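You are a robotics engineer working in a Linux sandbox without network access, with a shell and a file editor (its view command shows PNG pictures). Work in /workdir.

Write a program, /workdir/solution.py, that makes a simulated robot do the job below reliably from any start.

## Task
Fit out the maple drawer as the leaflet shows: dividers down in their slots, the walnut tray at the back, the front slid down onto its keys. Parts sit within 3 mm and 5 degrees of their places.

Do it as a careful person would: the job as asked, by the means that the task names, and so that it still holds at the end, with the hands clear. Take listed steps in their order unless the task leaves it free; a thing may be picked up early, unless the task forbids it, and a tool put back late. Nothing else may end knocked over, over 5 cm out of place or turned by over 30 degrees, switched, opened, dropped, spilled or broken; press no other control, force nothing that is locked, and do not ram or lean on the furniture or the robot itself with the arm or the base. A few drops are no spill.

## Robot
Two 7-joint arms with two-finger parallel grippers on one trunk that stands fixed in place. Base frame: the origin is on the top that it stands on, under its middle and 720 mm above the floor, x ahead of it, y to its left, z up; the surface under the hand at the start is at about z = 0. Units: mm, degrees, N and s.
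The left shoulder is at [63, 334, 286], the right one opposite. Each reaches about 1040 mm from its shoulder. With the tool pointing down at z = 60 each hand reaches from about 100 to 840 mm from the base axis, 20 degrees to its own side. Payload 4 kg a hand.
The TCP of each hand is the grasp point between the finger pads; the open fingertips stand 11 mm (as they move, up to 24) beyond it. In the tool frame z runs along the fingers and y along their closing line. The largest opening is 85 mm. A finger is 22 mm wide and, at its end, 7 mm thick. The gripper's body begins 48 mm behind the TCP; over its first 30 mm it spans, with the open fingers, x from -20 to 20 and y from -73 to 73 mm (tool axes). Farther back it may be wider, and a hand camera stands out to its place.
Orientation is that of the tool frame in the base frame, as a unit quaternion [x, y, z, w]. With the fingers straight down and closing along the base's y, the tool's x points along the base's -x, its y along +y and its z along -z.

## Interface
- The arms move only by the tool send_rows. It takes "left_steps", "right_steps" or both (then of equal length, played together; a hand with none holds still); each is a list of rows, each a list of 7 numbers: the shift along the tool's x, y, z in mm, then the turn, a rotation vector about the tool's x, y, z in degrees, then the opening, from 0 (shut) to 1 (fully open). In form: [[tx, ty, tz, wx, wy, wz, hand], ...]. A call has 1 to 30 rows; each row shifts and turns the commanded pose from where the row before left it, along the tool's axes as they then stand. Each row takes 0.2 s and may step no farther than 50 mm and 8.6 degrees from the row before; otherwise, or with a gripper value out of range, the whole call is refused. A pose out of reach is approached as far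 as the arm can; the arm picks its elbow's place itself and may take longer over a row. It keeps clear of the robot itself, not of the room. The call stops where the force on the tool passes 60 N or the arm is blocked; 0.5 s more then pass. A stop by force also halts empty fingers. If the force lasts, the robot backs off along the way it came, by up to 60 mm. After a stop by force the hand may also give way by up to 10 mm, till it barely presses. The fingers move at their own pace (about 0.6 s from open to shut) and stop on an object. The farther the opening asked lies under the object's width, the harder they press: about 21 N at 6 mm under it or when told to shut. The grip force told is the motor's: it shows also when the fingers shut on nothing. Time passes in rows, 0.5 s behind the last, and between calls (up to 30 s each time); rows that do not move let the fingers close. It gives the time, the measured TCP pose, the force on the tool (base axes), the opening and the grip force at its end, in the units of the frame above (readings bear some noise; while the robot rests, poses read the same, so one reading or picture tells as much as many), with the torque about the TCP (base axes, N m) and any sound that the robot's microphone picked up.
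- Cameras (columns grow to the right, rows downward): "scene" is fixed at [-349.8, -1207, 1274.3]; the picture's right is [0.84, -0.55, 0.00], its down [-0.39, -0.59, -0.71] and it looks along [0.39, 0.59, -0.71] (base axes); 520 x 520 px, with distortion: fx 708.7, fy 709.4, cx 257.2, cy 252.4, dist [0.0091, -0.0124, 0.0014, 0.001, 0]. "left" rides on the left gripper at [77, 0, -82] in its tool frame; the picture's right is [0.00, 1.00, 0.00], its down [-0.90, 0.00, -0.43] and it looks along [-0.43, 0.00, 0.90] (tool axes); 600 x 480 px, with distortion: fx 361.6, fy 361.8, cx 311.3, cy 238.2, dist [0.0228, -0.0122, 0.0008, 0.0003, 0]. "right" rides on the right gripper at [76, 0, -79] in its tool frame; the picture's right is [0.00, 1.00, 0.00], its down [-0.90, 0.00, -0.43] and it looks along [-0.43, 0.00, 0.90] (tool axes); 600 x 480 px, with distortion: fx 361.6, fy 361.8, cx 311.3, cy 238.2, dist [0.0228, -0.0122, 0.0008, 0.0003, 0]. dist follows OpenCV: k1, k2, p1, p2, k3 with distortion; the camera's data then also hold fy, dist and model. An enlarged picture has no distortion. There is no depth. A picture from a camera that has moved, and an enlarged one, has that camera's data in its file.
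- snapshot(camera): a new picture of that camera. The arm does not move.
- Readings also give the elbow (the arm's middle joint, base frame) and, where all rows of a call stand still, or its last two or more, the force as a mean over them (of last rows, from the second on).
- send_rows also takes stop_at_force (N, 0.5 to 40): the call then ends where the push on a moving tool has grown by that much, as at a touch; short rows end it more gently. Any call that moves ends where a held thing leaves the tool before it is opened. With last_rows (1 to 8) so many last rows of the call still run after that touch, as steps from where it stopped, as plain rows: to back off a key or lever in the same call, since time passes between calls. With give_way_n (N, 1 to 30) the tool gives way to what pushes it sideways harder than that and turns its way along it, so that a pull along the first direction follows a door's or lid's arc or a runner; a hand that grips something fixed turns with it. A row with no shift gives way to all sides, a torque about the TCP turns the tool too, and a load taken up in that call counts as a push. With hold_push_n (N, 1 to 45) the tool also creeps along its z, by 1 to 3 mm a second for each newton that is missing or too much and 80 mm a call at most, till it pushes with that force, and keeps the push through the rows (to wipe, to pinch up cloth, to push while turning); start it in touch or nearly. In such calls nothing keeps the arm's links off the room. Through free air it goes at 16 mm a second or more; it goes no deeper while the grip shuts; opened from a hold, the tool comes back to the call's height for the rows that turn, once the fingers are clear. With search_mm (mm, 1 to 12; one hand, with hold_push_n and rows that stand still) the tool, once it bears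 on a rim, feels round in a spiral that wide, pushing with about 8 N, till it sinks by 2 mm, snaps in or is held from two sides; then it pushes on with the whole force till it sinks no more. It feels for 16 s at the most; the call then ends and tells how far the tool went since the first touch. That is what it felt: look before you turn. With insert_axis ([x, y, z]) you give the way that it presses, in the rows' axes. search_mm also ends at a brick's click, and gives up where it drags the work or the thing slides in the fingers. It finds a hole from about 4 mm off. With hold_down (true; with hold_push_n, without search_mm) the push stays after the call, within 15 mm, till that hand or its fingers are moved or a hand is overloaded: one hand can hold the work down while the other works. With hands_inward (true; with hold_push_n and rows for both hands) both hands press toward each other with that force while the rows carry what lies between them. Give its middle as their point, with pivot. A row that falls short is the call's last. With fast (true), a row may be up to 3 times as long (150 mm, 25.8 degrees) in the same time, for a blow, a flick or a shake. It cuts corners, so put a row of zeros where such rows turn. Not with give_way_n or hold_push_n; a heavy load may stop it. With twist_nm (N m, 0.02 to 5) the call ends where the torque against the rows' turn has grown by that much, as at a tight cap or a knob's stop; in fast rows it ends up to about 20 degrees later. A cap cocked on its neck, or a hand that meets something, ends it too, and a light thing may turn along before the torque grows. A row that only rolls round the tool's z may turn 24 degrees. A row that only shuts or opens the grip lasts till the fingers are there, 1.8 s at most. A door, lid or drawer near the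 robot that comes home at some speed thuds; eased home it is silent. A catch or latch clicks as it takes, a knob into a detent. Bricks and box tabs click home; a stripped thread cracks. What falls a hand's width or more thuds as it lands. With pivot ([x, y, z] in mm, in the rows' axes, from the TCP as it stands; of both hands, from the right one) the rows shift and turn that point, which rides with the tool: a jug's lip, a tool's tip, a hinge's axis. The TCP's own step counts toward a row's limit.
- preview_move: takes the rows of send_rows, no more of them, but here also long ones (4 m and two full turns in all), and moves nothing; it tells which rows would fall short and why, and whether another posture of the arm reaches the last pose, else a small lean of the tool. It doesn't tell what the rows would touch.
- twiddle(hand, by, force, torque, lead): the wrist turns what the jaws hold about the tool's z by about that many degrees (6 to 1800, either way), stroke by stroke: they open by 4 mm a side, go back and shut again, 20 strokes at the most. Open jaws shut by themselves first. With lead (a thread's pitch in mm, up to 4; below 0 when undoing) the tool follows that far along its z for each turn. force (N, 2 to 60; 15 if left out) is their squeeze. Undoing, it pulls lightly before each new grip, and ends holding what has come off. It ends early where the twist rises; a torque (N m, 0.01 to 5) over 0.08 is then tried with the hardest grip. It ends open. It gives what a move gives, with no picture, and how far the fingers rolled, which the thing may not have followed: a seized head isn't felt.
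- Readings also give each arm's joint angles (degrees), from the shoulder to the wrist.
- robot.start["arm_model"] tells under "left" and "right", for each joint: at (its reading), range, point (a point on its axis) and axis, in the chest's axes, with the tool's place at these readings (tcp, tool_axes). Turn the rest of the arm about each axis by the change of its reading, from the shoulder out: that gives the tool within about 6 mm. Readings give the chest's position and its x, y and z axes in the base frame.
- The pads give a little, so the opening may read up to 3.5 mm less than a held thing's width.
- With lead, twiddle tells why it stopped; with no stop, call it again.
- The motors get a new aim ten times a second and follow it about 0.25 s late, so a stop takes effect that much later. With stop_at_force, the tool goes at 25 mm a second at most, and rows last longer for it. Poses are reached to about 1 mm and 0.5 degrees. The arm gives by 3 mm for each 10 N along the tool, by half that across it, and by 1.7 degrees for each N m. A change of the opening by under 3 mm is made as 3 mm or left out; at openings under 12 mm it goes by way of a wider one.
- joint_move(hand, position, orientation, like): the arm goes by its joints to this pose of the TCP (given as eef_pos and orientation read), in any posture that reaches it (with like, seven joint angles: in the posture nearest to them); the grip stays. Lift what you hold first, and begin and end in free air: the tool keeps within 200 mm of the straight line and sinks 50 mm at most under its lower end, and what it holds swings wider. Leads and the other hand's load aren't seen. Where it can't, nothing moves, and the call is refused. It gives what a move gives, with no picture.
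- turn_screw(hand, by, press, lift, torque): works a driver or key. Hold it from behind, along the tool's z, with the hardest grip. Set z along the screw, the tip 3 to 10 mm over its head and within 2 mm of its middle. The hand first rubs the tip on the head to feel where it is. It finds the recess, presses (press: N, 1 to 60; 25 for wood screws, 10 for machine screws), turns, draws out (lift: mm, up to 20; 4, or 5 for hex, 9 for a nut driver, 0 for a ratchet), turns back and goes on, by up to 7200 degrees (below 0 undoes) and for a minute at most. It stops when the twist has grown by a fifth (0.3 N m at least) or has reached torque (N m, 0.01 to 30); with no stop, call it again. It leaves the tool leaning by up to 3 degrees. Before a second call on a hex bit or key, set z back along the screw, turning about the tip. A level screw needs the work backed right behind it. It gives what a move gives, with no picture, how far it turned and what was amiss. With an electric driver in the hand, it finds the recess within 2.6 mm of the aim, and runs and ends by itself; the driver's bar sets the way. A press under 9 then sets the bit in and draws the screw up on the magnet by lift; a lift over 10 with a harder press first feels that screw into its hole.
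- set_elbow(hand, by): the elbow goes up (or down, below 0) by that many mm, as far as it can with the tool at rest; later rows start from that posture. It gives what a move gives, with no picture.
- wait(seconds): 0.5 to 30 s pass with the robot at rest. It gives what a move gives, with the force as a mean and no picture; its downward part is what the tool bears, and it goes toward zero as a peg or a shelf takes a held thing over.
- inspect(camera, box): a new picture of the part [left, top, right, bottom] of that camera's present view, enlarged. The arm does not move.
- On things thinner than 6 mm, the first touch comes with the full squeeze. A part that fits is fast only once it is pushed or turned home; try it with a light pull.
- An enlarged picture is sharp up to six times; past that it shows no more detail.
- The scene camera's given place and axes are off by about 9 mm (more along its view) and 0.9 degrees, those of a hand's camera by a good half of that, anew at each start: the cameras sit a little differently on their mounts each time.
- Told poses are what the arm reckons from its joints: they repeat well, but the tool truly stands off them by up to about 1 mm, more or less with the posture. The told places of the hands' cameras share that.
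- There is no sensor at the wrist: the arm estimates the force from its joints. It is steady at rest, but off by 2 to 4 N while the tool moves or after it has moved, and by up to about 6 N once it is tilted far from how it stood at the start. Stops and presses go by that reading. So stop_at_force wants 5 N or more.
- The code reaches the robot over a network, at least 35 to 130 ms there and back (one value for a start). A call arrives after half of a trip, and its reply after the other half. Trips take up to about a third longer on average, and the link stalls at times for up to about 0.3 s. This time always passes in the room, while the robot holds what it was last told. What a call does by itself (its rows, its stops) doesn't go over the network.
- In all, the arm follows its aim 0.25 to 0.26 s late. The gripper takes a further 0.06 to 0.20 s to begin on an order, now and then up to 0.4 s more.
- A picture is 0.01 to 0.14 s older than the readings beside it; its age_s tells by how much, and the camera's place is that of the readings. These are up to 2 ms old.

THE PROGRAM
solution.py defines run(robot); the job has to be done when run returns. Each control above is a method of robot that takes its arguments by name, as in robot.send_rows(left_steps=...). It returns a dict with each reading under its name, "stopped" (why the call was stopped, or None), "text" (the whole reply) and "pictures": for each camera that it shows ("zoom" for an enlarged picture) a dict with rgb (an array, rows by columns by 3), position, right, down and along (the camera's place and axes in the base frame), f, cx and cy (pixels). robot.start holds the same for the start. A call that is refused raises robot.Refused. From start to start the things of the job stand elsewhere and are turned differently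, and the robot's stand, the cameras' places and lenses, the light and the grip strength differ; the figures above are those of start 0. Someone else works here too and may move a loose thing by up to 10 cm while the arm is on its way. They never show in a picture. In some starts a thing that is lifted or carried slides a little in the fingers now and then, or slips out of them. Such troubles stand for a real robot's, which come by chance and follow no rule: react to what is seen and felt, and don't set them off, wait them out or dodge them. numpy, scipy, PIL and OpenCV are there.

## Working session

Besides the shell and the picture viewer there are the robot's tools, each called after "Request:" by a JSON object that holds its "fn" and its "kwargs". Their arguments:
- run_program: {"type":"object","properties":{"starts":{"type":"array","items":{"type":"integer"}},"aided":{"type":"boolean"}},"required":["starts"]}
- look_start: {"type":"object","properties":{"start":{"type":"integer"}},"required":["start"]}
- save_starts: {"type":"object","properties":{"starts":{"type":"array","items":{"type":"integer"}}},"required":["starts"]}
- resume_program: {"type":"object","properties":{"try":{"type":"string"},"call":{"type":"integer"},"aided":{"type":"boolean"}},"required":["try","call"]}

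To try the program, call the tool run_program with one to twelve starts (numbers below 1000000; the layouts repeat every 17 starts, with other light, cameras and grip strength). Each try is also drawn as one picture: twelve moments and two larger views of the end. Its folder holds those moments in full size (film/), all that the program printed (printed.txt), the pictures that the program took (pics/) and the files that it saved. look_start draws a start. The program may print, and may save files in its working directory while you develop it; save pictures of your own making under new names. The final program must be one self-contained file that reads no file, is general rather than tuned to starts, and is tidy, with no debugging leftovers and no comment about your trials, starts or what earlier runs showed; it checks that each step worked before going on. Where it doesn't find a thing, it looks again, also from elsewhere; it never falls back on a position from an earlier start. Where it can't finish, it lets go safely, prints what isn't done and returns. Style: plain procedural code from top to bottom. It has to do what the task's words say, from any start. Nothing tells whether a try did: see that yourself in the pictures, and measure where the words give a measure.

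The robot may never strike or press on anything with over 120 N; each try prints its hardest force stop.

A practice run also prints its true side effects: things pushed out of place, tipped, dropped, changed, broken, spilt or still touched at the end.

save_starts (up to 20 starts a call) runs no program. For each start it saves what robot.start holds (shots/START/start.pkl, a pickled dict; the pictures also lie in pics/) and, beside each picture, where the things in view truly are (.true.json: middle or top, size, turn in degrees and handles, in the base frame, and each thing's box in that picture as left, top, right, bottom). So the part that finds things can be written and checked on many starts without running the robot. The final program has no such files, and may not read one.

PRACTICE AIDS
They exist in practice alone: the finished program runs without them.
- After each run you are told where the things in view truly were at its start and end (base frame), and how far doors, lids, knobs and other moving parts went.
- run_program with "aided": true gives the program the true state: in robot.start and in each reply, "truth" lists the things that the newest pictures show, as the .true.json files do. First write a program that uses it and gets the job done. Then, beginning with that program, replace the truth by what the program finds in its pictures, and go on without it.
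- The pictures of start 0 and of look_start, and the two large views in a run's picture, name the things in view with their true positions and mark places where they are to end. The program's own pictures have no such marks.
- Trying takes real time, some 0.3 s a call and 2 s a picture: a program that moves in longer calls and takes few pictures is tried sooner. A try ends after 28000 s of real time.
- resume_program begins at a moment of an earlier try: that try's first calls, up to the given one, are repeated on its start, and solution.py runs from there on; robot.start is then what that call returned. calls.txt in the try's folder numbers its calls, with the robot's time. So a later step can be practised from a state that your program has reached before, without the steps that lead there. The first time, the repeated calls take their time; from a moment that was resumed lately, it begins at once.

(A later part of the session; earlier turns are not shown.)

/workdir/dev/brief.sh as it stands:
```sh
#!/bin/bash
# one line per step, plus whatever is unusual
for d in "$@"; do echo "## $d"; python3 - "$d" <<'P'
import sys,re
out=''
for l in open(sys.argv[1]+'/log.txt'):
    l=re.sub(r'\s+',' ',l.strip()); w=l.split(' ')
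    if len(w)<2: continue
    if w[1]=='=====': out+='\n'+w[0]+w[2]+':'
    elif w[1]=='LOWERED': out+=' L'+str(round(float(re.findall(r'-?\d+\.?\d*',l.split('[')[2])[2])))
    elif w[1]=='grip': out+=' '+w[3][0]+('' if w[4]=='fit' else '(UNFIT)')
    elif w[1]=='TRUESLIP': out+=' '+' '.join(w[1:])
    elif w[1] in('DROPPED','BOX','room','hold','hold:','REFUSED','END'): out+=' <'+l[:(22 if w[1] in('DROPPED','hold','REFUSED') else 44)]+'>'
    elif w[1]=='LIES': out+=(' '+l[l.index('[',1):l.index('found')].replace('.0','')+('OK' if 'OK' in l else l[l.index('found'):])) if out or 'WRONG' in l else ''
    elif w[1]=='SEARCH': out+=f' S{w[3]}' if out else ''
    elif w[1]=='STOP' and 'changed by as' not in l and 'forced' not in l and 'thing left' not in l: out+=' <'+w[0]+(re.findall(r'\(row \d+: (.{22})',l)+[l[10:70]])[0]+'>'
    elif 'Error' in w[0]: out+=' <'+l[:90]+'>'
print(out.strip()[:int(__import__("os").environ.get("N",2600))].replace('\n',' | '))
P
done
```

```bash
cd /workdir; cp dev/final_v6.py solution.py; N=4000 dev/brief.sh runs/027_start15 runs/027_start10 runs/027_start213 runs/027_start16 runs/027_start8 runs/027_start13
```

```text
## runs/027_start15
[55]long: l <[62] DROPPED long [411> S0.66 [410, 85, 50] -9 tilt 90 OK l(UNFIT) <[80] hold out -10.93 [> TRUESLIP [ 2.4 -1.1 -4.4] tilt 35 r TRUESLIP [ 1.4 -0.2 -4.1] tilt 1 L0 | [114]long: l L0 | [142]cross: r L0 | [172]cross: l L1 | [201]middle: l <[209] DROPPED middle [> S0.5 [274, -289, 36] -90 tilt 90 OK S0.61 [274, -289, 36] -90 tilt 90 OK l(UNFIT) <[248] hold out -13.23 > TRUESLIP [-1.4 0.7 1.1] tilt 47 r TRUESLIP [-1.7 0.6 1.4] tilt 2 L0 | [280]side: l <[295] DROPPED side [36> S0.43 [272, -314, 3] 4 tilt 90 found [314. -94. 5.] tilt 92 WRONG S0.41 [272, -314, 3] 4 tilt 90 found [317. -96. 13.] tilt 99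 WRONG S0.5 [272, -314, 3] 4 tilt 90 found [315. -99. 12.] tilt 87 WRONG r(UNFIT) <[328] hold: nudge [ 60.62 -35. 0. ] 5 -0.97> S0.43 [272, -314, 3] 4 tilt 90 found [314. -94. 8.] tilt 97 WRONG S0.41 [272, -314, 3] 4 tilt 90 found [318. -94. 16.] tilt 98 WRONG S0.56 [272, -314, 3] 4 tilt 90 found [ 314. -263. 0.] tilt 86 WRONG S0.59 [272, -314, 3] 4 tilt 90 OK r(UNFIT) <[369] hold: nudge [ -0. -165. 0.] 5 -0.97> S0.35 [273, -320, 3] 0 tilt 90 found [ 233. -669. 4.] tilt 98 WRONG S0.23 [273, -320, 3] 0 tilt 90 found [ 275. -387. 22.] tilt 146 WRONG S0.39 [273, -320, 3] 0 tilt 90 found [ 403. -200. 34.] tilt 125 WRONG S0.25 [273, -320, 3] 0 tilt 90 found [ 335. -271. 27.] tilt 161 WRONG S0.51 [273, -320, 3] 0 tilt 90 OK r(UNFIT) <[419] hold: nudge [ 42.71 -159.38 0. ] 3 -0.> S0.35 [273, -320, 3] 0 tilt 90 found [ 319. -669. 4.] tilt 103 WRONG S0.43 [273, -320, 3] 0 tilt 90 found [ 391. -221. 20.] tilt 127 WRONG S0.39 [273, -320, 3] 0 tilt 90 OK S0.53 [273, -320, 3] 0 tilt 90 OK r(UNFIT) <[459] hold: nudge [ 82.5 -142.89 0. ] -1 -0.> S0.61 [273, -320, 3] 0 tilt 90 OK S0.48 [273, -320, 3] 0 tilt 90 OK r(UNFIT) <[482] hold: nudge [ 42.71 -159.38 0. ] 3 -0.> S0.33 [272, -318, 3] 0 tilt 90 found [ 268. -378. 2.] tilt 85 WRONG S0.36 [272, -318, 3] 0 tilt 90 found [ 337. -221. 20.] tilt 136 WRONG S0.36 [272, -318, 3] 0 tilt 90 found [ 449. -223. 32.] tilt 134 WRONG S0.42 [272, -318, 3] 0 tilt 90 found [319. -94. 17.] tilt 88 WRONG S0.4 [272, -318, 3] 0 tilt 90 found [ 334. -268. 19.] tilt 144 WRONG S0.0 [272, -318, 3] 0 tilt 90 found [ 0. 0. -20.] tilt 0 WRONG S0.29 [272, -318, 3] 0 tilt 90 found [ 50. -304. 47.] tilt 90 WRONG S0.34 [272, -318, 3] 0 tilt 90 found [ 394. -201. 26.] tilt 164 WRONG S0.5 [272, -318, 3] 0 tilt 90 found [315. -98. 9.] tilt 97 WRONG <[565] hold: nudge [60.62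 35. 0. ] 11 -0.97> S0.46 [272, -318, 3] 0 tilt 90 found [315. -94. 11.] tilt 93 WRONG S0.47 [272, -318, 3] 0 tilt 90 found [317. -94. 14.] tilt 75 WRONG S0.44 [272, -318, 3] 0 tilt 90 found [316. -93. 10.] tilt 93 WRONG <[600] hold: nudge [15. 0. 0.] -22 -0.97> S0.48 [272, -318, 3] 0 tilt 90 found [316. -97. 11.] tilt 92 WRONG S0.33 [272, -318, 3] 0 tilt 90 found [ 385. -268. 17.] tilt 144 WRONG <[620] hold: nudge [70. 0. 0.] 0 -0.97> S0.42 [272, -318, 3] 0 tilt 90 found [326. 83. 12.] tilt 93 WRONG S0.52 [272, -318, 3] 0 tilt 90 found [321. 83. 11.] tilt 93 WRONG <[649] hold: nudge [15. 0. 0.] -22 -0.97> S0.49 [272, -318, 3] 0 tilt 90 found [322. 83. 10.] tilt 90 WRONG S0.5 [272, -318, 3] 0 tilt 90 found [320. 83. 11.] tilt 94 WRONG <[669] hold: nudge [ -0. -15. 0.] -21 -0.97> S0.53 [272, -318, 3] 0 tilt 90 found [321. 83. 11.] tilt 89 WRONG l(UNFIT) <[681] hold: nudge [ 49.5 -49.5 0. ] 7 -0.87> S0.48 [272, -318, 3] 0 tilt 90 found [321. 83. 7.] tilt 89 WRONG S0.46 [272, -318, 3] 0 tilt 90 found [323. 82. 12.] tilt 90 WRONG <[706] hold: nudge [ 42.71 -159.38 0. ] 28 -1> <[728] BOX again 0.62 [28.93 18.85 -0.15 0.15> S0.46 [272, -320, 3] 0 tilt 90 found [ 460. -307. 20.] tilt 41 WRONG S0.0 [272, -320, 3] 0 tilt 90 found [ 0. 0. -20.] tilt 0 WRONG S0.46 [272, -320, 3] 0 tilt 90 found [ 462. -306. 21.] tilt 40 WRONG S0.0 [272, -320, 3] 0 tilt 90 found [ 0. 0. -20.] tilt 0 WRONG S0.28 [272, -320, 3] 0 tilt 90 found [ 258. -261. 26.] tilt 15 WRONG S0.51 [272, -320, 3] 0 tilt 90 found [328. 43. 13.] tilt 98 WRONG S0.51 [272, -320, 3] 0 tilt 90 found [326. 44. 8.] ti
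## runs/027_start10
[58]long: l L0 | [82]long: r L0 | [109]cross: l <[117] DROPPED cross [3> S0.5 [392, 66, 105] -46 tilt 0 OK r L0 | [156]cross: l <[165] DROPPED cross [3> S0.66 [355, -19, 68] -71 tilt 93 OK r(UNFIT) <[186] hold out -7.96 [> <[190] REFUSED joint_mo> TRUESLIP [3.3 0.6 2.1] tilt 42 l TRUESLIP [ 4. -0.8 1.9] tilt 4 L0 | [224]middle: r <[233] DROPPED middle [> S0.59 [315, -464, 32] 99 tilt 164 OK S0.42 [315, -464, 32] 99 tilt 164 found [ 311. -463. 32.] tilt 159 WRONG S0.57 [315, -464, 32] 99 tilt 164 OK S0.51 [315, -464, 32] 99 tilt 164 OK r(UNFIT) <[277] hold out 0.56 [3> TRUESLIP [-0.2 0. -1.5] tilt 90 l TRUESLIP [ 0.2 -0.5 -1.2] tilt 8 L0 | [308]side: r <[319] DROPPED side [ 2> S0.53 [317, -189, 57] 140 tilt 90 OK r(UNFIT) <[337] hold out -7.18 [> TRUESLIP [ 0.8 -0.7 2.4] tilt 46 l L0 | [372]side: r <[383] DROPPED side [ 3> S0.35 [341, -223, 20] -1 tilt 0 found [ 308. -321. 18.] tilt 144 WRONG S0.33 [341, -223, 20] -1 tilt 0 found [270. 32. 24.] tilt 85 WRONG S0.59 [341, -223, 20] -1 tilt 0 OK S0.39 [341, -223, 20] -1 tilt 0 OK l <[421] hold: nudge [-115. 0. 0.] -19 -0.97> S0.4 [341, -223, 20] -1 tilt 0 found [ 341. -222. 46.] tilt 171 WRONG S0.36 [341, -223, 20] -1 tilt 0 found [ 343. -222. 46.] tilt 172 WRONG S0.62 [341, -223, 20] -1 tilt 0 OK S0.41 [341, -223, 20] -1 tilt 0 OK r <[463] hold: nudge [165. 0. 0.] -18 -0.97> S0.57 [518, -230, 20] -1 tilt 0 OK r L0 | [506]tray: r L0 | [530]slat: r L0 | [555]slat: r L0 | [582]slat: r <[592] DROPPED slat [41> S0.54 [419, -92, 71] -159 tilt 86 OK l(UNFIT) <[611] hold: nudge [-15. 0. 0.] -24 -1.0> S0.55 [407, -122, 67] -180 tilt 0 found [402. -92. 71.] tilt 84 WRONG l(UNFIT) S0.59 [424, -91, 71] -159 tilt 85 OK l(UNFIT) <[657] hold: nudge [-15. 0. 0.] -24 -1.0> S0.47 [413, -121, 67] -179 tilt 0 found [455. 3.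 92.] tilt 158 WRONG S0.58 [413, -121, 67] -179 tilt 0 found [406. -91. 71.] tilt 84 WRONG l(UNFIT) S0.57 [423, -92, 71] -161 tilt 85 OK r(UNFIT) <[714] hold: nudge [ 0. 35. 0.] -19 -0.97> S0.56 [422, -87, 71] -159 tilt 87 OK l(UNFIT) <[730] hold: nudge [-12.99 -7.5 0. ] -24 -1.0> S0.54 [416, -122, 67] -177 tilt 0 found [408. -95. 71.] tilt 84 WRONG l(UNFIT) l(UNFIT) <[744] hold: nudge [-15. 0. 0.] -24 -1.0> S0.53 [399, -123, 67] -178 tilt 0 found [389. -96. 71.] tilt 84 WRONG l(UNFIT) S0.56 [404, -121, 67] -176 tilt 0 found [394. -95. 71.] tilt 84 WRONG r(UNFIT) <[790] hold out -10.39 > TRUESLIP [-1.9 1.4 1.7] tilt 47 l TRUESLIP [-0.9 1.8 2.9] tilt 5 <[808] hold: set down [ 350. -300. 33.37 -90.> S0.59 [403, -121, 67] -176 tilt 0 found [ 352. -304. 13.] tilt 0 WRONG r L24 TRUESLIP [ 0.6 -0.5 2.4] tilt 10 TRUESLIP [0.6 0.2 3.1] tilt 10 <[861] hold: set down [ 450. -300. 32.59 -155> S0.52 [403, -121, 67] -177 tilt 0 found [ 451. -298. 13.] tilt 8 WRONG r L13 TRUESLIP [ 2.9 -0.3 6.7] tilt 24 TRUESLIP [ 3.1 -0.1 6.5] tilt 25 <[906] hold: set down [ 450. -300. 33.08 -155> S0.52 [404, -120, 67] -177 tilt 0 found [ 454. -301. 13.] tilt 8 WRONG r L13 TRUESLIP [2.7 0.3 6. ] tilt 23 TRUESLIP [ 2.1 -0.1 5.3] tilt 24 <RuntimeError: a slat part does not go into its place> <[954] hold: set down [ 450. -300. 33.22 -155> <[961] END 3686 s real>
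## runs/027_start213
[59]long: <[59] room 8.38 [ -0. -20. 0.] 0.0> <[69] BOX again 0.61 [-65.44 -13.32 0.57 -0.0> l(UNFIT) <[75] hold out 7.22 [36> <[78]the arm would meet the> <[79] REFUSED joint_mov> <[80]the arm would meet the> <[81] REFUSED joint_mov> TRUESLIP [-0.8 -0.8 -1.4] tilt 3 r <[83]the arm would meet the> <[85]the arm would meet the> <[87] hold out 7.65 [36> <[90]the arm would meet the> TRUESLIP [-0.4 0.2 2. ] tilt 3 r L1 | [119]long: l L1 | [146]cross: l L0 | [172]cross: l <[180] DROPPED cross [2> S0.55 [280, 78, 64] 1 tilt 90 OK l(UNFIT) <[198] hold out -12.19 > TRUESLIP [-1.5 0.2 2.9] tilt 47 r L41 TRUESLIP [ 0.8 -1.4 1.6] tilt 3 L0 | [242]middle: l <[250] DROPPED middle [> S0.54 [279, -399, 18] -73 tilt 95 OK S0.59 [279, -399, 18] -73 tilt 95 OK r(UNFIT) <[276] hold out -10.99 > TRUESLIP [-0.7 -1.8 1.7] tilt 51 l L0 | [306]side: l <[314] DROPPED side [ 2> S0.5 [240, -365, 26] -90 tilt 0 OK S0.57 [240, -365, 26] -90 tilt 0 OK l <[342] DROPPED side [ 3> S0.66 [313, -186, 24] 87 tilt 91 OK r(UNFIT) <[359] hold: set down [ 550. -450. 22.63 -46.> S0.61 [522, -467, 3] -151 tilt 90 OK r(UNFIT) <[382] hold out -12.82 > TRUESLIP [0.8 1.8 1.8] tilt 40 l L2 | [417]side: r <[426] DROPPED side [ 2> S0.69 [284, -274, 23] 66 tilt 96 OK r(UNFIT) <[442] hold out -10.67 > TRUESLIP [ 0.8 -1.8 1.7] tilt 43 l(UNFIT) <[456] hold out 4.18 [3> TRUESLIP [ 3.4 0. -0.9] tilt 7 r <[461]the arm would meet the> <[463] hold: set down [ 500. -200. 56.67 -127> S0.65 [500, -173, 20] -90 tilt 0 OK r L1 | [507]tray: l L3 | [531]slat: r <[539] DROPPED slat [26> S0.55 [291, -199, 3] -91 tilt 90 OK r(UNFIT) <[556] hold out -12.55 > TRUESLIP [-0.6 -0.7 0.4] tilt 43 l L0 | [590]slat: r L0 | [616]slat: r <[624] DROPPED slat [ 3> S0.46 [457, -286, 3] -89 tilt 90 found [ 456. -282. 9.] tilt 87 WRONG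 S0.51 [457, -286, 3] -89 tilt 90 OK r(UNFIT) <[650] hold out -10.65 > TRUESLIP [-1.1 -0.9 1.7] tilt 131 l TRUESLIP [ 1.2 -0.3 -2.4] tilt 178 TRUESLIP [ 1.1 0.4 -0.9] tilt 180 L1 | [679]front: l TRUESLIP [ 0.5 1.3 -7.4] tilt 0 L14 <[713] END 2461 s real>
## runs/027_start16
[54]long: <[54] room 8.29 [ -0. -16. 0.] 0.0> l <[71] DROPPED long [368> S0.44 [358, 137, 21] -12 tilt 90 found [275. -19. 13.] tilt 81 WRONG S0.59 [358, 137, 21] -12 tilt 90 OK r(UNFIT) <[92] hold: nudge [-67.61 18.12 0. ] -22 -1.0> S0.63 [340, 143, 21] -12 tilt 90 OK r(UNFIT) <[106] hold: nudge [115. 0. 0.] -22 -1.0> S0.62 [344, 141, 21] -12 tilt 90 OK S0.67 [344, 141, 21] -12 tilt 90 OK r(UNFIT) <[130] hold: nudge [115. 0. 0.] -22 -1.0> S0.63 [405, 136, 21] -14 tilt 90 OK r(UNFIT) <[144] hold: nudge [35. 0. 0.] -24 -1.0> S0.64 [442, 136, 21] -14 tilt 90 OK r(UNFIT) <[172] hold out -9.72 [> <[175] REFUSED joint_mo> TRUESLIP [ 1.5 -0.4 -0. ] tilt 32 l <[190]joint 1, 6 at its end > L1 | [210]long: r <[220] DROPPED long [36> S0.43 [358, 99, 105] -2 tilt 0 found [277. -17. 10.] tilt 81 WRONG S0.41 [358, 99, 105] -2 tilt 0 found [276. -59. 11.] tilt 94 WRONG S0.45 [358, 99, 105] -2 tilt 0 found [274. -63. 11.] tilt 81 WRONG <[247] hold: nudge [17.5 30.31 0. ] -23 -1.0> S0.45 [358, 99, 105] -2 tilt 0 found [273. -59. 14.] tilt 84 WRONG S0.45 [358, 99, 105] -2 tilt 0 found [274. -60. 8.] tilt 88 WRONG S0.52 [358, 99, 105] -2 tilt 0 OK l L0 | [306]cross: r <[320] DROPPED cross [4> S0.63 [363, 11, 58] -45 tilt 108 OK r(UNFIT) <[338] hold out -10.09 > TRUESLIP [ 2. -0.6 -1.3] tilt 41 l TRUESLIP [ 2.3 -1.6 -1.9] tilt 2 <[355] REFUSED joint_mo> L0 | [372]cross: r L1 | [402]middle: r L1 | [433]side: r <[441] DROPPED side [ 2> S0.68 [174, -436, 3] 60 tilt 90 OK S0.75 [174, -436, 3] 60 tilt 90 OK r(UNFIT) <[460] hold: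 nudge [ -0. -165. 0.] -20 -0.87> S0.74 [166, -620, 3] 59 tilt 90 OK r(UNFIT) <[481] hold out -12.1 [> TRUESLIP [-2.2 -0.1 -1.6] tilt 42 l TRUESLIP [-1.1 -0.7 -2.3] tilt 2 L0 | [515]side: r L0 | [548]tray: r L-1 | [577]slat: r <[586] DROPPED slat [ 3> S0.43 [369, -413, 20] -90 tilt 0 OK S0.43 [369, -413, 20] -90 tilt 0 OK S0.4 [369, -413, 20] -90 tilt 0 OK r TRUESLIP [0.1 1. 1.2] tilt 2 L0 | [640]slat: r L0 | [666]slat: r <[674] DROPPED slat [43> S0.5 [431, -142, 75] -156 tilt 81 OK S0.57 [431, -142, 75] -156 tilt 81 OK r(UNFIT) <[701] hold out -11.07 > TRUESLIP [-1.6 -1.6 4.6] tilt 37 l TRUESLIP [-0.7 0.5 5. ] tilt 3 L-1 | [732]front: l L14 <[764] END 2910 s real>
## runs/027_start8
[65]long: <[65] room 8.48 [ -0. -16. 0.] 0.0> l L0 | [99]long: r L1 | [124]cross: l L1 | [150]cross: l L0 | [176]middle: r L0 | [207]side: r <[219] DROPPED side [ 2> S0.63 [221, -385, 19] -79 tilt 86 OK r(UNFIT) <[235] hold out -9.93 [> TRUESLIP [-0.4 -0.7 9.9] tilt 36 l TRUESLIP [ 0.7 -0.9 8.8] tilt 3 L0 | [268]side: r L0 | [297]tray: r L0 | [324]slat: r <[332] DROPPED slat [ 4> S0.54 [430, -136, 72] 179 tilt 92 OK r(UNFIT) <[351] hold out -11.25 > TRUESLIP [-0.7 1.2 -1.5] tilt 135 l TRUESLIP [-0.7 0.8 -1.7] tilt 179 TRUESLIP [1.2 0.3 1.7] tilt 180 L0 | [385]slat: r <[397] DROPPED slat [ 4> S0.57 [421, -290, 14] -123 tilt 0 OK r L1 | [431]slat: r <[440] DROPPED slat [43> S0.48 [438, -88, 71] 175 tilt 92 OK S0.48 [438, -88, 71] 175 tilt 92 OK r(UNFIT) <[461] hold: nudge [ 0. 15. 0.] -24 -1.0> S0.53 [437, -77, 71] 177 tilt 92 found [448. -78. 73.] tilt 87 WRONG r(UNFIT) <[483] hold out -13.28 > TRUESLIP [-7.2 0.4 -1. ] tilt 131 l TRUESLIP [-7.5 0.3 -2.8] tilt 177 TRUESLIP [ 0.4 -0.5 1.3] tilt 180 L-1 | [514]front: l L44 TRUESLIP [-4.2 0.1 -1.6] tilt 0 L13 <[562] END 1915 s real>
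## runs/027_start13
[73]long: l L0 | [97]long: l L0 | [122]cross: r L0 | [152]cross: r L0 | [178]middle: r L0 | [206]side: r L0 | [232]side: r L1 | [261]tray: r L0 | [285]slat: r <[293] DROPPED slat [ 3> S0.53 [355, -301, 14] -87 tilt 0 OK S0.59 [355, -301, 14] -87 tilt 0 OK r L0 | [335]slat: r <[343] DROPPED slat [ 4> S0.37 [412, -391, 20] -90 tilt 0 OK S0.4 [412, -391, 20] -90 tilt 0 OK S0.4 [412, -391, 20] -90 tilt 0 OK S0.25 [412, -391, 20] -90 tilt 0 found [ 324. -414. 31.] tilt 147 WRONG r L1 | [406]slat: r L0 | [433]front: l L14 <[474] END 1550 s real>
```

View /workdir/runs/027_start15/film.png

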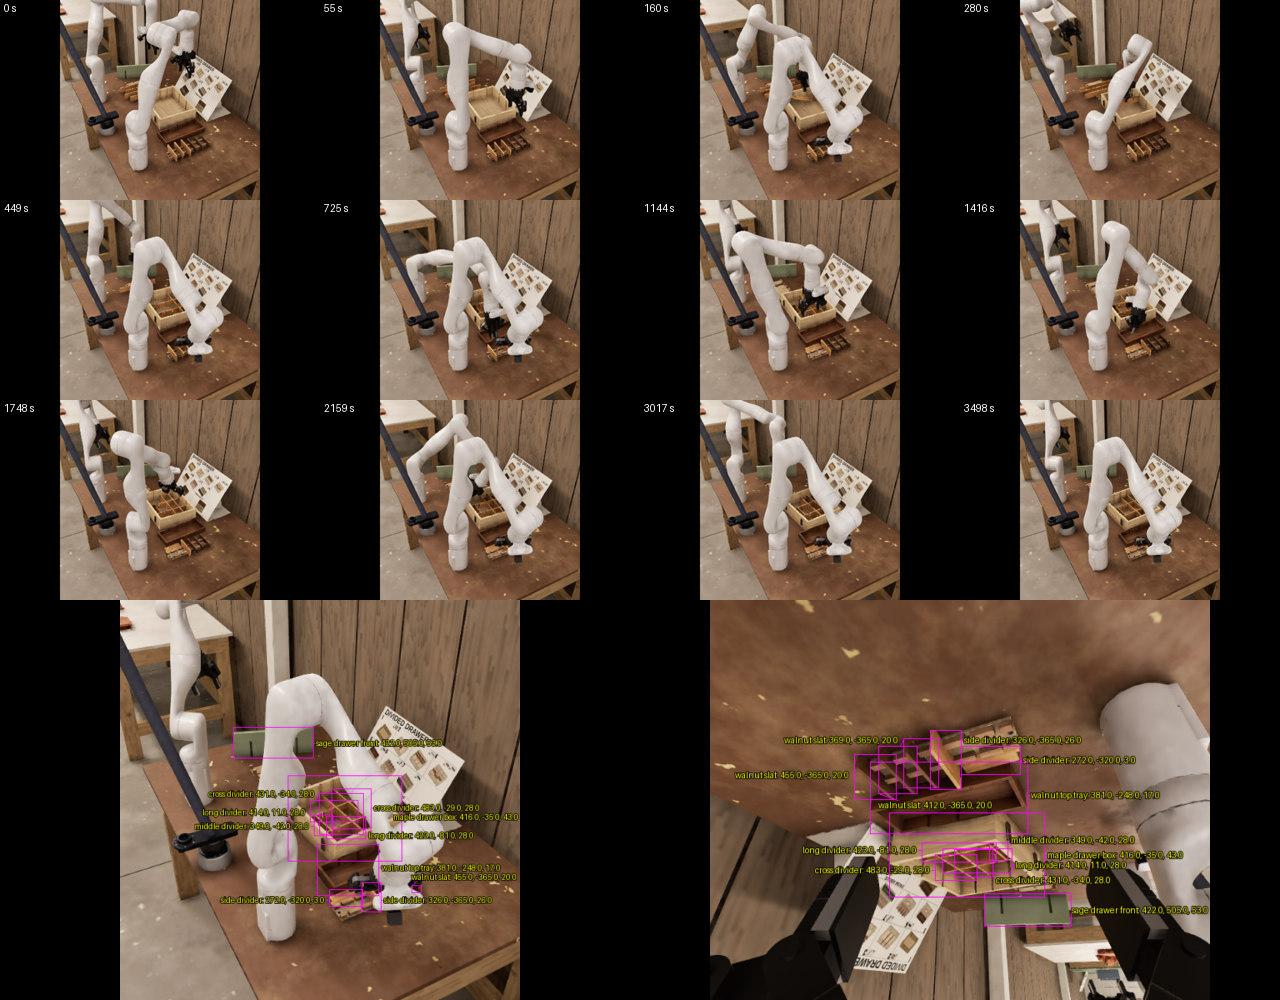

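```bash
cd /workdir; grep -n "limit" runs/027_start15/log.txt | cut -c1-200; grep -v -E "travel|STOP.*changed by" runs/027_start15/log.txt | awk -F'[][]' '$2>=345 && $2<=400' | cut -c1-220 | head -50; cat src/d_finding.py | sed -n 60,215p
```

```text
666:[811] STOP stopped in row 2 (left hand): the force on the tool passed its limit at 60  []
677:[821] STOP stopped in row 2 (left hand): the force on the tool passed its limit at 125 []
726:[881] STOP stopped in row 2 (left hand): the force on the tool passed its limit at 72  []
[352] refit box 0.63 [-0.18  0.05  0.04 -0.03 -0.01  0.02]
[352] refit tray 0.57 [-0.07 -0.11  0.09  0.01 -0.04  0.02]
[352] SEARCH side 0.41 [338.24 -94.84  13.74 -74.43  76.64 -68.14]
[352] LIES [272.0, -314.0, 3.0] 4.0 tilt 90 found [318. -94.  16.] tilt 98 WRONG
[360] refit box 0.66 [ 0.53  0.04 -0.06  0.06  0.01 -0.02]
[360] refit tray 0.6 [-0.18  0.53  0.12 -0.    0.12 -0.03]
[360] SEARCH side 0.56 [ 314.47 -282.99    1.53   86.4     1.12    1.88]
[360] LIES [272.0, -314.0, 3.0] 4.0 tilt 90 found [ 314. -263.    0.] tilt 86 WRONG
[369] refit box 0.69 [-0.36  0.12 -0.31  0.   -0.03 -0.02]
[369] refit tray 0.58 [ 0.01 -0.35 -0.26 -0.11 -0.11 -0.03]
[369] SEARCH side 0.59 [ 273.38 -333.93    2.01   90.5     3.75    2.88]
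[369] LIES [272.0, -314.0, 3.0] 4.0 tilt 90 found [ 272. -314.    2.] tilt 91 OK
[369] grip side right UNFIT 44/47 w 40.0 [-32.  -0.  20.  90.   0.   0.] room 4.0 turn 145
[369] hold: nudge [  -0. -165.    0.] 5 -0.97
[374] nudged [  0.33 -14.91  -1.33] [-1.4, 1.5, 5.1]
[383] refit tray 0.53 [-0.16 -0.32 -0.06 -0.08 -0.02 -0.01]
[383] SEARCH side 0.35 [ 233.14 -648.98    1.03  -98.28    0.02   -0.03]
[383] LIES [273.0, -320.0, 3.0] 0.0 tilt 90 found [ 233. -669.    4.] tilt 98 WRONG
[392] refit tray 0.52 [-0.02 -0.88 -0.98 -0.08 -0.06  0.06]
[392] SEARCH side 0.23 [ 274.48 -398.14    5.58  146.33    0.99   -2.07]
[392] LIES [273.0, -320.0, 3.0] 0.0 tilt 90 found [ 275. -387.   22.] tilt 146 WRONG
[400] refit tray 0.59 [-0.06  0.27  0.71  0.04 -0.17  0.07]
[400] SEARCH side 0.39 [ 404.42 -215.88   22.74  124.83    7.24    3.84]
[400] LIES [273.0, -320.0, 3.0] 0.0 tilt 90 found [ 403. -200.   34.] tilt 125 WRONG
    """Fit the seated tray anew. It can slide to and fro in the box, but has next to no play along its length."""
    tray.pose = shift(0, tray.pose[1, 3], TRAY_SEAT[2, 3], rz=180 * (tray.pose[0, 0] < 0))
    refit(job, views, tray, (1, 5, 0.5, 0, 0, 0.5), (0.7, 5, 0.5, 0.1, 0.1, 0.5))
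    tray.pose[0, 3] = np.clip(tray.pose[0, 3], -1.6, 1.6)


def score_needed(job, thing):
    """A large part that is lost may lie on the box and hide much of it."""
    covered = thing is job.box and any(t.lost and t.kind in ('tray', 'front') for t in job.things)
    return GOOD_SCORE - 0.15 * covered


def still_there(job, views, thing):
    """Follow a thing that may have been pushed along the table; it is lost if its place shows empty."""
    others = obstacles(job, thing)
    shown = sum(len(in_sight(view, thing.shape, place_of(thing), others)[0]) for view in views)
    if not thing.lost and shown > 0.15 * len(thing.shape.points) * len(views):
        score = refit(job, views, thing, (12, 12, 0.5, 0, 0, 2), (9, 9, 0.5, 0.1, 0.1, 2))
        thing.lost = score < score_needed(job, thing)
    return not thing.lost


def calibrate(job, hand, view):
    """Find the box, and from its looks from several sides how the camera really sits on the hand."""
    shape = SHAPES['box']
    corners = corners_of([((-150, -125, -40), (150, 125, 0))])
    box, score = locate(view, shape, 85, spread=(6, 6, 12, 0, 0, 1.5))
    log('box', score, numbers(box)) #dev
    if score < GOOD_SCORE:
        return False
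    box, sights = level(box, 85), []
    views = look_around(job, hand, box[:3, 3], 340)
    for view in views:
        pose, _ = settle([view], shape, box, (20, 20, 14, 1, 1, 2), tries=3000)
        pose, _ = settle([view], shape, pose, (4, 4, 6, 1.5, 1.5, 0.7))
        sights.append(inv(view.eye) @ refine([view], shape, pose, (20, 20, 20, 3, 3, 3)))

    def misfit(guess):
        mount, place = shift(*guess[:6]), box @ shift(*guess[6:])
        gaps = [(carry(view.told @ mount @ sight, corners) - carry(place, corners)).ravel() * 300 / sight[2, 3]
                for view, sight in zip(views, sights)]
        return np.concatenate(gaps + [guess[:3] / 20, guess[3:6] / 2, guess[8:11] * [1.0, 4, 4]])

    result = least_squares(misfit, np.zeros(12))
    log('calib', hand.name, result.x, result.fun.std()) #dev
    if result.fun.std() > 0.6:
        return False
    hand.mount = shift(*result.x[:6])
    box = box @ shift(*result.x[6:])
    for view in views:
        view.eye = view.told @ hand.mount
    job.box.pose = max((box, box @ HALF_TURN), key=lambda pose: score_of(views, shape, pose))
    job.box.lost = False
    return True


def find_box(job, hand):
    """Find the box again after it was moved."""
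    old = job.box.pose
    for dx, dy in ((0, 0), (0, 90), (0, -90), (-90, 0)):
        spot = old[:3, 3] + [dx, dy, 0]
        travel(job, hand, within_reach(hand, view_pose(spot, bearing(hand, spot) + 180, 480)))
        views = [look(job, hand)]
        carried = [(t.shape.blocks, place_of(t)) for t in job.things if t.parent is hand]
        pose, score = locate(views[0], job.box.shape, 85, carried)
        log('BOX again', score, numbers(inv(old) @ pose)) #dev
        if score > score_needed(job, job.box) - 0.07:
            job.box.pose, job.box.lost = pose if pose[:3, 0] @ old[:3, 0] > 0 else pose @ HALF_TURN, False
            if still_there(job, views, job.box):
                return
    raise RuntimeError('the box is not to be seen')


def find_rack(job, hand, number, view):
    """Find a rack by the parts that stand in it, and take a closer look at it."""
    members = RACKS[number].members
    group = group_shape([(SHAPES[kind], place) for kind, place in members])
    others = obstacles(job)
    pose, score = locate(view, group, 46, others)
    log('rack', score, numbers(pose)) #dev
    if score < GOOD_SCORE - 0.07:
        return False
    views = []
    for turn in (90, -90):
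        poses = [view_pose(pose[:3, 3], yaw_of(pose) + turn + aside, 320) for aside in (-60, -30, 0, 30, 60)]
        travel(job, hand, easiest(hand, poses))
        views.append(look(job, hand))
    pose, score = max((settle(views, group, way, (3, 3, 2, 0, 0, 1), others) for way in both_ways(pose)),
                      key=lambda entry: entry[1])
    if score < GOOD_SCORE:
        return False
    pose = refine(views, group, pose, (5, 5, 1, 0.1, 0.1, 1), others)
    log('rack', score, numbers(pose)) #dev
    for kind, place in members:
        new_thing(job, kind, pose @ place)
    job.racks.append((RACKS[number].blocks, pose))
    return True


def tries_at(job, middle):
    """How often the hands have gone for the present part at this place."""
    return sum(norm(middle - other) < 8 for other in job.tried)


def search(job, thing):
    """Look for a lost part around where it was last, then farther off. A doubtful find waits for a few more looks."""
    shunned = [middle for middle in job.tried if tries_at(job, middle) > 3 + 5 * thing.plain]
    last = middle_of(thing) * [1, 1, 0] + [0, 0, 40]
    spots, finds = [last] + sorted(TABLE_SPOTS, key=lambda spot: norm(spot - last)), [(0, None)]
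    for count in range(len(spots)):
        spot = spots.pop(0)
        hand = free_hand(job, spot)
        views = look_around(job, hand, spot, 330)
        for other in job.things:
            if other.kind in ('box', 'tray', 'front') and other.parent is None:
                still_there(job, views, other)
        if job.box.lost:
            find_box(job, hand)
        others = obstacles(job) + job.racks
        pose, score = locate_anyhow(views, thing.shape, spot, thing.pose, others, others + [TABLE], shunned)
        log('SEARCH', thing.kind, score, numbers(pose)); searched(job, views, thing, spot, pose, score) #dev
        there = carry(pose, [0, 0, -thing.shape.size[2] / 2]) * [1, 1, 0] + [0, 0, 40]
        if norm(there - spot) < 110:
            finds.append((score, pose))
        elif score > max(GOOD_SCORE - 0.06, *(find[0] for find in finds)):
            spots.insert(0, there)
            continue
        score, pose = max(finds, key=lambda find: find[0])
        if score > GOOD_SCORE + max(-0.06, 0.08 - 0.04 * count):
            thing.tumbled |= pose[2, 2] < 0.97
            righted = pose @ flips(thing.shape)[2 * int(thing.kind in ('slat', 'tray') and pose[2, 2] < 0)]
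            thing.pose, thing.lost, thing.plain = at_rest(thing.shape, righted), False, score > GOOD_SCORE + 0.13
            return
    raise RuntimeError(f'a {thing.kind} part is not to be seen')


def take_stock(job):
    """Each hand finds the box, and then the rack and the loose part on its side."""
    for hand, number, kind, height in zip(job.hands[::-1], (1, 0), ('tray', 'front'), (33, 107)):
        park(job, hand.other)
        if not any(calibrate(job, hand, survey(job, hand, x, hand.side * y))
                   for x, y in ((480, 90), (480, 0), (400, 0), (520, -80), (400, 180))):
            raise RuntimeError('the box is not to be seen')
        for x, y in ((490, 420), (490, 280), (420, 520), (400, 350), (520, 150)):
            view = survey(job, hand, x, hand.side * y)
            if find_rack(job, hand, number, view):
                break
        else:
            raise RuntimeError('a rack is not to be seen')
        pose, score = locate(view, SHAPES[kind], height, obstacles(job), (5, 5, 4, 0, 0, 1.5))
        log(kind, score, numbers(pose)) #dev
        thing = new_thing(job, kind, pose if score > GOOD_SCORE else job.racks[-1][1], lost=score <= GOOD_SCORE)
        if thing.lost or not still_there(job, look_around(job, hand, middle_of(thing), 330), thing):
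            search(job, thing)
```

```bash
cd /workdir; cat src/a_geometry.py | sed -n 1,190p
```

```text
"""Fit out the maple drawer: dividers, tray, slats and front. Units: mm, degrees, N.

Poses are 4 x 4 matrices in the base frame. Every part has its origin in the middle
of its top and its x along its length; the keys of the box are on its -y side.
"""
from itertools import product
from types import SimpleNamespace

import cv2
import numpy as np
from numpy.linalg import inv, norm
from scipy import fft
from scipy.optimize import least_squares
from scipy.spatial.transform import Rotation


# ---------------------------------------------------------------- poses

def frame(turn, place):
    pose = np.eye(4)
    pose[:3, :3] = turn
    pose[:3, 3] = place
    return pose


def shift(x=0.0, y=0.0, z=0.0, rx=0.0, ry=0.0, rz=0.0):
    """The pose made of a shift and a rotation vector."""
    return frame(Rotation.from_rotvec([rx, ry, rz], degrees=True).as_matrix(), [x, y, z])


def numbers(pose):
    """The shift and the rotation vector of a pose."""
    return np.r_[pose[:3, 3], Rotation.from_matrix(pose[:3, :3]).as_rotvec(degrees=True)]


def carry(pose, points):
    return np.asarray(points, float) @ pose[:3, :3].T + pose[:3, 3]


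def wrap(angle):
    return (angle + 180) % 360 - 180


def yaw_of(pose):
    return np.degrees(np.arctan2(-pose[0, 1], pose[1, 1]))


def level(pose, z=None):
    """The same place and heading, without any tilt."""
    return shift(pose[0, 3], pose[1, 3], pose[2, 3] if z is None else z, rz=yaw_of(pose))


HALF_TURN = shift(rz=180)
DOWN = shift(ry=180)
MOUNT = shift(76.8, 0, -81, ry=-25.5) @ shift(rz=90)


def both_ways(pose):
    return [pose, pose @ HALF_TURN]


# ---------------------------------------------------------------- the parts of the kit

def make_shape(lines, blocks, step, size=None):
    """A shape is points along its edges, their directions, the blocks that it fills and its size."""
    points, ways = [], []
    for start, end in np.array(lines, float):
        count = max(2, round(norm(end - start) / step))
        points.append(start + np.outer((np.arange(count) + 0.5) / count, end - start))
        ways.append(np.tile((end - start) / norm(end - start), (count, 1)))
    return SimpleNamespace(points=np.vstack(points), ways=np.vstack(ways), blocks=np.array(blocks, float),
                           size=np.array(size, float))


def corners_of(blocks):
    return np.array([corner for block in blocks for corner in product(*np.transpose(block))], float)


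def block_shape(blocks, step):
    """The twelve edges of each block."""
    lines = [(corners[a], corners[a + bit]) for corners in corners_of(blocks).reshape(-1, 8, 3)
             for bit in (1, 2, 4) for a in range(8) if not a & bit]
    return make_shape(lines, blocks, step)


def stretches(half, cuts, margin):
    """What is left of -half..half between the 7 mm wide cuts."""
    ends = [-half + margin] + [c + s * (3.5 + margin) for c in cuts for s in (-1, 1)] + [half - margin]
    return list(zip(ends[::2], ends[1::2]))


def tub_shape(length, width, height, wall, floor, slots_x, slots_y):
    """An open box with upright slots in its walls."""
    lines, blocks = [], []
    for along, across, slots, order in ((length / 2, width / 2, slots_x, [0, 1, 2]),
                                        (width / 2, length / 2, slots_y, [1, 0, 2])):
        for side in (-1, 1):
            outer, inner, low = side * across, side * (across - wall), floor - height
            found = [((2 - along, outer, z), (along - 2, outer, z)) for z in (0, -height)]
            for a, b in stretches(along - wall, slots, 1.5):
                found += [((a, inner, z), (b, inner, z)) for z in (0, low)]
            for edge in [c + s for c in slots for s in (-3.5, 3.5)]:
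                found += [((edge, inner, -2), (edge, inner, low + 3)), ((edge, inner, 0), (edge, inner + 4 * side, 0))]
            lines += [np.array(line)[:, order] for line in found]
            blocks.append(np.sort(np.array([(-along, inner, -height), (along, outer, 0)])[:, order], 0))
    blocks.append(((-length / 2, -width / 2, -height), (length / 2, width / 2, floor - height)))
    return make_shape(lines, blocks, 6, (length, width, height))


def plate_shape(length, height, notches_up=(), notches_down=(), tabs=()):
    """A 6 mm board with chamfered corners, notches, and tabs at the ends named."""
    half, lines = length / 2, []
    feet = [end * (half - 6.5 * (end in tabs)) for end in (-1, 1)]
    for y in (-3, 3):
        lines += [((a, y, 0), (b, y, 0)) for a, b in stretches(half, notches_up, 2.5)]
        lines += [((a, y, -height), (b, y, -height))
                  for a, b in stretches(half - 6 * bool(tabs), notches_down, 3)]
        for cuts, top in ((notches_up, -2), (notches_down, -20)):
            lines += [((c + s, y, top), (c + s, y, top - 17)) for c in cuts for s in (-3.5, 3.5)]
        for x, foot in zip((-half, half), feet):
            lines += [((x, y, -2), (x, y, 1 - height / 2)), ((foot, y, -1 - height / 2), (foot, y, 2 - height))]
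        lines += [((end * (half - 6), y, -20), (end * (half - 2), y, -20)) for end in tabs]
    for x, inward in [(-half, 2), (half, -2)] + [(c + 3.5 * s, 2 * s) for c in notches_up for s in (-1, 1)]:
        lines += [((x, -2, -2), (x, 2, -2)), ((x + inward, -2, 0), (x + inward, 2, 0))]
    blocks = [((feet[0], -3, -height), (feet[1], 3, 0))] + [((-half, -3, -20), (half, 3, 0))] * bool(tabs)
    return make_shape(lines, blocks, 3 if tabs else 4, (length, 6, height))


def front_shape():
    """The drawer front: the bevel, the frame and the knob are on its -y side, the grooves in its back."""
    lines = [((-153, y, z), (153, y, z)) for y in (-8, 8) for z in (0, -105)]
    lines += [((x, y, -2), (x, y, -103)) for x in (-155, 155) for y in (-8, 8)]
    lines += [((x, -6, 0), (x, 6, 0)) for x in (-155, 155)]
    for inset, y in ((4, -12), (13, -14.5), (18, -14.5)):
        lines += [((inset - 153, y, z), (153 - inset, y, z)) for z in (-inset, inset - 105)]
        lines += [((x, y, -2 - inset), (x, y, inset - 103)) for x in (inset - 155, 155 - inset)]
    lines += [((c + s, 8, -37), (c + s, 8, -101)) for c in (-90, 90) for s in (-4.8, 4.8)]
    rim = [(11 * np.cos(a), -30, 11 * np.sin(a) - 52.5) for a in np.radians(range(0, 361, 30))]
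    blocks = [((-155, -8, -105), (155, 8, 0)), ((-151, -12, -101), (151, 0, -4)), ((-8, -32, -60), (8, -12, -45))]
    return make_shape(lines + list(zip(rim, rim[1:])), blocks, 6, (310, 16, 105))


def group_shape(members):
    """Several shapes as one; members are (shape, pose) without any turn."""
    return SimpleNamespace(points=np.vstack([s.points + p[:3, 3] for s, p in members]),
                           ways=np.vstack([s.ways for s, p in members]),
                           blocks=np.vstack([s.blocks + p[:3, 3] for s, p in members]))


SHAPES = {
    'box': tub_shape(300, 250, 85, 12, 8, (-46, 46), (-40, 12, 64)),
    'tray': tub_shape(273, 104, 33, 8, 5, (-65.8, 0, 65.8), ()),
    'long': plate_shape(233, 40, notches_up=(-70, -40, 12, 64)),
    'cross': plate_shape(283, 40, notches_down=(-46, 46)),
    'middle': plate_shape(98, 40, tabs=(-1, 1)),
    'side': plate_shape(98, 40, tabs=(-1,)),
    'slat': plate_shape(95, 28),
    'front': front_shape(),
}
FRONT_SEAT = shift(0, -133.5, 21)
TRAY_SEAT = shift(0, 59.8, -4)


def rack(kinds, pitch, half_width, half_length, more=()):
    """What a rack holds and the blocks that it fills, about the middle of the dividers' tops."""
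    slots = pitch * (np.arange(len(kinds)) - (len(kinds) - 1) / 2)
    rails = [((x, a, -40), (x + 12, b, -26)) for x in (-half_width, half_width - 12)
             for a, b in stretches(half_length, slots, 0)]
    base = ((-half_width, -half_length, -46), (half_width, half_length, -40))
    return SimpleNamespace(members=[(kind, shift(0, y, SHAPES[kind].size[2] - 40)) for kind, y in zip(kinds, slots)],
                           blocks=np.array([base, *rails, *more], float))


POSTS = [((x, y, -40), (x + 12, y + 9, -24)) for x in (-68, 56) for y in (117, 149)]
STAND = [((-68, 117, -46), (68, 158, -40))] + POSTS
RACKS = [rack(['long', 'cross'] * 2, 45, 65, 90, STAND), rack(['side', 'middle', 'side'] + ['slat'] * 3, 43, 25, 129)]
```

```bash
cd /workdir; sed -n 190,230p src/a_geometry.py; echo ......; sed -n 1,58p src/d_finding.py; echo ......;  grep -v -E "STOP.*changed by" runs/027_start15/log.txt | awk -F'[][]' '$2>=800 && $2<=825' | cut -c1-200 | head -40
```

```text
......


# ---------------------------------------------------------------- finding the things

GOOD_SCORE = 0.42
TABLE = (np.array([[(-900, -1500, -90), (1500, 1500, 0)]], float), np.eye(4))
LEAFLET = (np.array([[(x, -380, 0), (800, 350, z)] for x, z in ((580, 80), (615, 170), (655, 270))], float), np.eye(4))
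TRUNK = (np.array([[(-200, -170, 0), (130, 170, 400)]], float), np.eye(4))
TABLE_SPOTS = [np.array([x, y, 40.0]) for y in range(-500, 501, 200) for x in (250, 450)]


def new_thing(job, kind, pose, lost=False):
    """A thing is tumbled once it was found lying over, and plain if the last search showed it beyond doubt."""
    thing = SimpleNamespace(kind=kind, shape=SHAPES[kind], pose=pose, parent=None,
                            lost=lost, seated=False, tumbled=False, plain=False)
    job.things.append(thing)
    return thing


def middle_of(thing):
    return carry(place_of(thing), [0, 0, -thing.shape.size[2] / 2])


def free_hand(job, spot):
    """The empty hand on the side of the spot, with the other one out of its way."""
    hand = min(job.hands, key=lambda hand: (bool(load_of(job, hand)), -hand.side * spot[1]))
    park(job, hand.other)
    hand.opening = 85
    return hand


def survey(job, hand, x, y):
    travel(job, hand, tool_pose(x, y, 490, 180))
    return look(job, hand)


def look_around(job, hand, spot, distance):
    """Views of a spot from four sides."""
    views = []
    for turn, pitches in ((90, (0, -15)), (0, (0, -10)), (0, (30, 20, -25)), (-90, (0, -15))):
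        poses = [view_pose(spot, bearing(hand, spot) + 180 + hand.side * turn, distance, pitch) for pitch in pitches]
        travel(job, hand, within_reach(hand, min(poses, key=lambda pose: strain(hand, pose))))
        views.append(look(job, hand))
    return views


def refit(job, views, thing, spread, doubt):
    """Fit a thing anew near where it is taken to be, and give the score. A poor fit changes nothing."""
    guess, others = place_of(thing), obstacles(job, thing)
    pose, score = settle(views, thing.shape, guess, spread, others, 600 + 60 * int(max(spread)))
    pose = refine(views, thing.shape, pose, doubt, others, guess)
    log('refit', thing.kind, round(score, 2), numbers(inv(guess) @ pose)) #dev
    show(views[-1], [(thing.shape, pose, others)], thing.kind) #dev
    if score > GOOD_SCORE - 0.07:
        put(thing, pose)
    return score


......
[800] travel right [ 376. -230.  275.] -76 True [24.9, 5.5, 8.3, 106.7, -0.8, 68.1, 88.0]
[801] refit box 0.63 [-0.64  2.81 -0.78  0.17 -0.12  0.25]
[801] SEARCH tray 0.52 [ 381.32 -248.02   31.86    0.06    0.14  179.9 ]
[801] LIES [381.0, -248.0, 17.0] 0.0 tilt 0 found [ 381. -248.   15.] tilt 0 OK
[801] grip side right UNFIT 44/56 w 40.0 [-32.  -0.  20.  90.   0.   0.] room 0.6 turn 133
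[803] travel right [ 200. -570.  290.] 67 True [-35.2, 23.0, 61.9, 101.9, -27.4, 99.6, -9.1]
[804] unwind -30 [-80.8, 15.8, -1.3, 100.6, -17.2, 90.9, -30.0] [ 0.26  1.41  1.44  0.59 -0.04  0.07] None
[805] hold: nudge [ 60.62 -35.     0.  ] 10 -0.97
[807] travel left [322.  73. 148.] 103 True [12.3, 41.1, -52.1, 99.6, 29.1, 71.6, 2.4]
[809] unwind 124 [44.1, 21.5, -0.7, 88.6, 0.7, 85.2, 32.1] [ 0.1   0.5   0.61 -0.29 -0.08  0.08] None
[811] STOP stopped in row 2 (left hand): the force on the tool passed its limit at 60  []
[812] travel left [341.  57. 275.] -137 True [61.8, 13.4, 21.7, 98.1, -4.9, 69.2, -81.4]
[814] travel left [340.  30. 275.] 133 True [50.6, 15.9, 4.9, 93.8, -1.3, 70.6, 1.1]
[816] travel left [284.  89. 268.] 133 True [50.0, -7.6, 3.6, 125.1, -0.1, 42.7, 0.9]
[818] travel left [312.  31. 275.] 43 True [55.9, 13.2, 7.6, 97.6, -1.6, 69.2, 89.3]
[819] refit box 0.62 [-4.57 -9.74  0.54 -0.09  0.05  2.15]
[819] SEARCH side 0.53 [295.39  44.82   6.81 -67.42 -72.58  70.35]
[819] LIES [272.0, -320.0, 3.0] 0.0 tilt 90 found [315.  46.   7.] tilt 91 WRONG
[819] grip side left UNFIT 44/55 w 40.0 [-32.   0.  20. -90.  -0.  -0.] room 0.7 turn 46
[819] hold: nudge [111.08 -29.76   0.  ] 9 -1.0
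[820] travel left [302.  70. 145.] 102 True [60.5, 19.7, 17.5, 117.6, -8.0, 43.9, 40.0]
[821] STOP stopped in row 2 (left hand): the force on the tool passed its limit at 125 []
[822] travel left [330.  59. 275.] -138 True [80.2, 13.9, 44.1, 100.5, -10.1, 69.3, -75.2]
[824] travel left [328.  32. 275.] 132 True [67.9, 15.5, 26.5, 95.8, -7.4, 70.7, 7.8]
```

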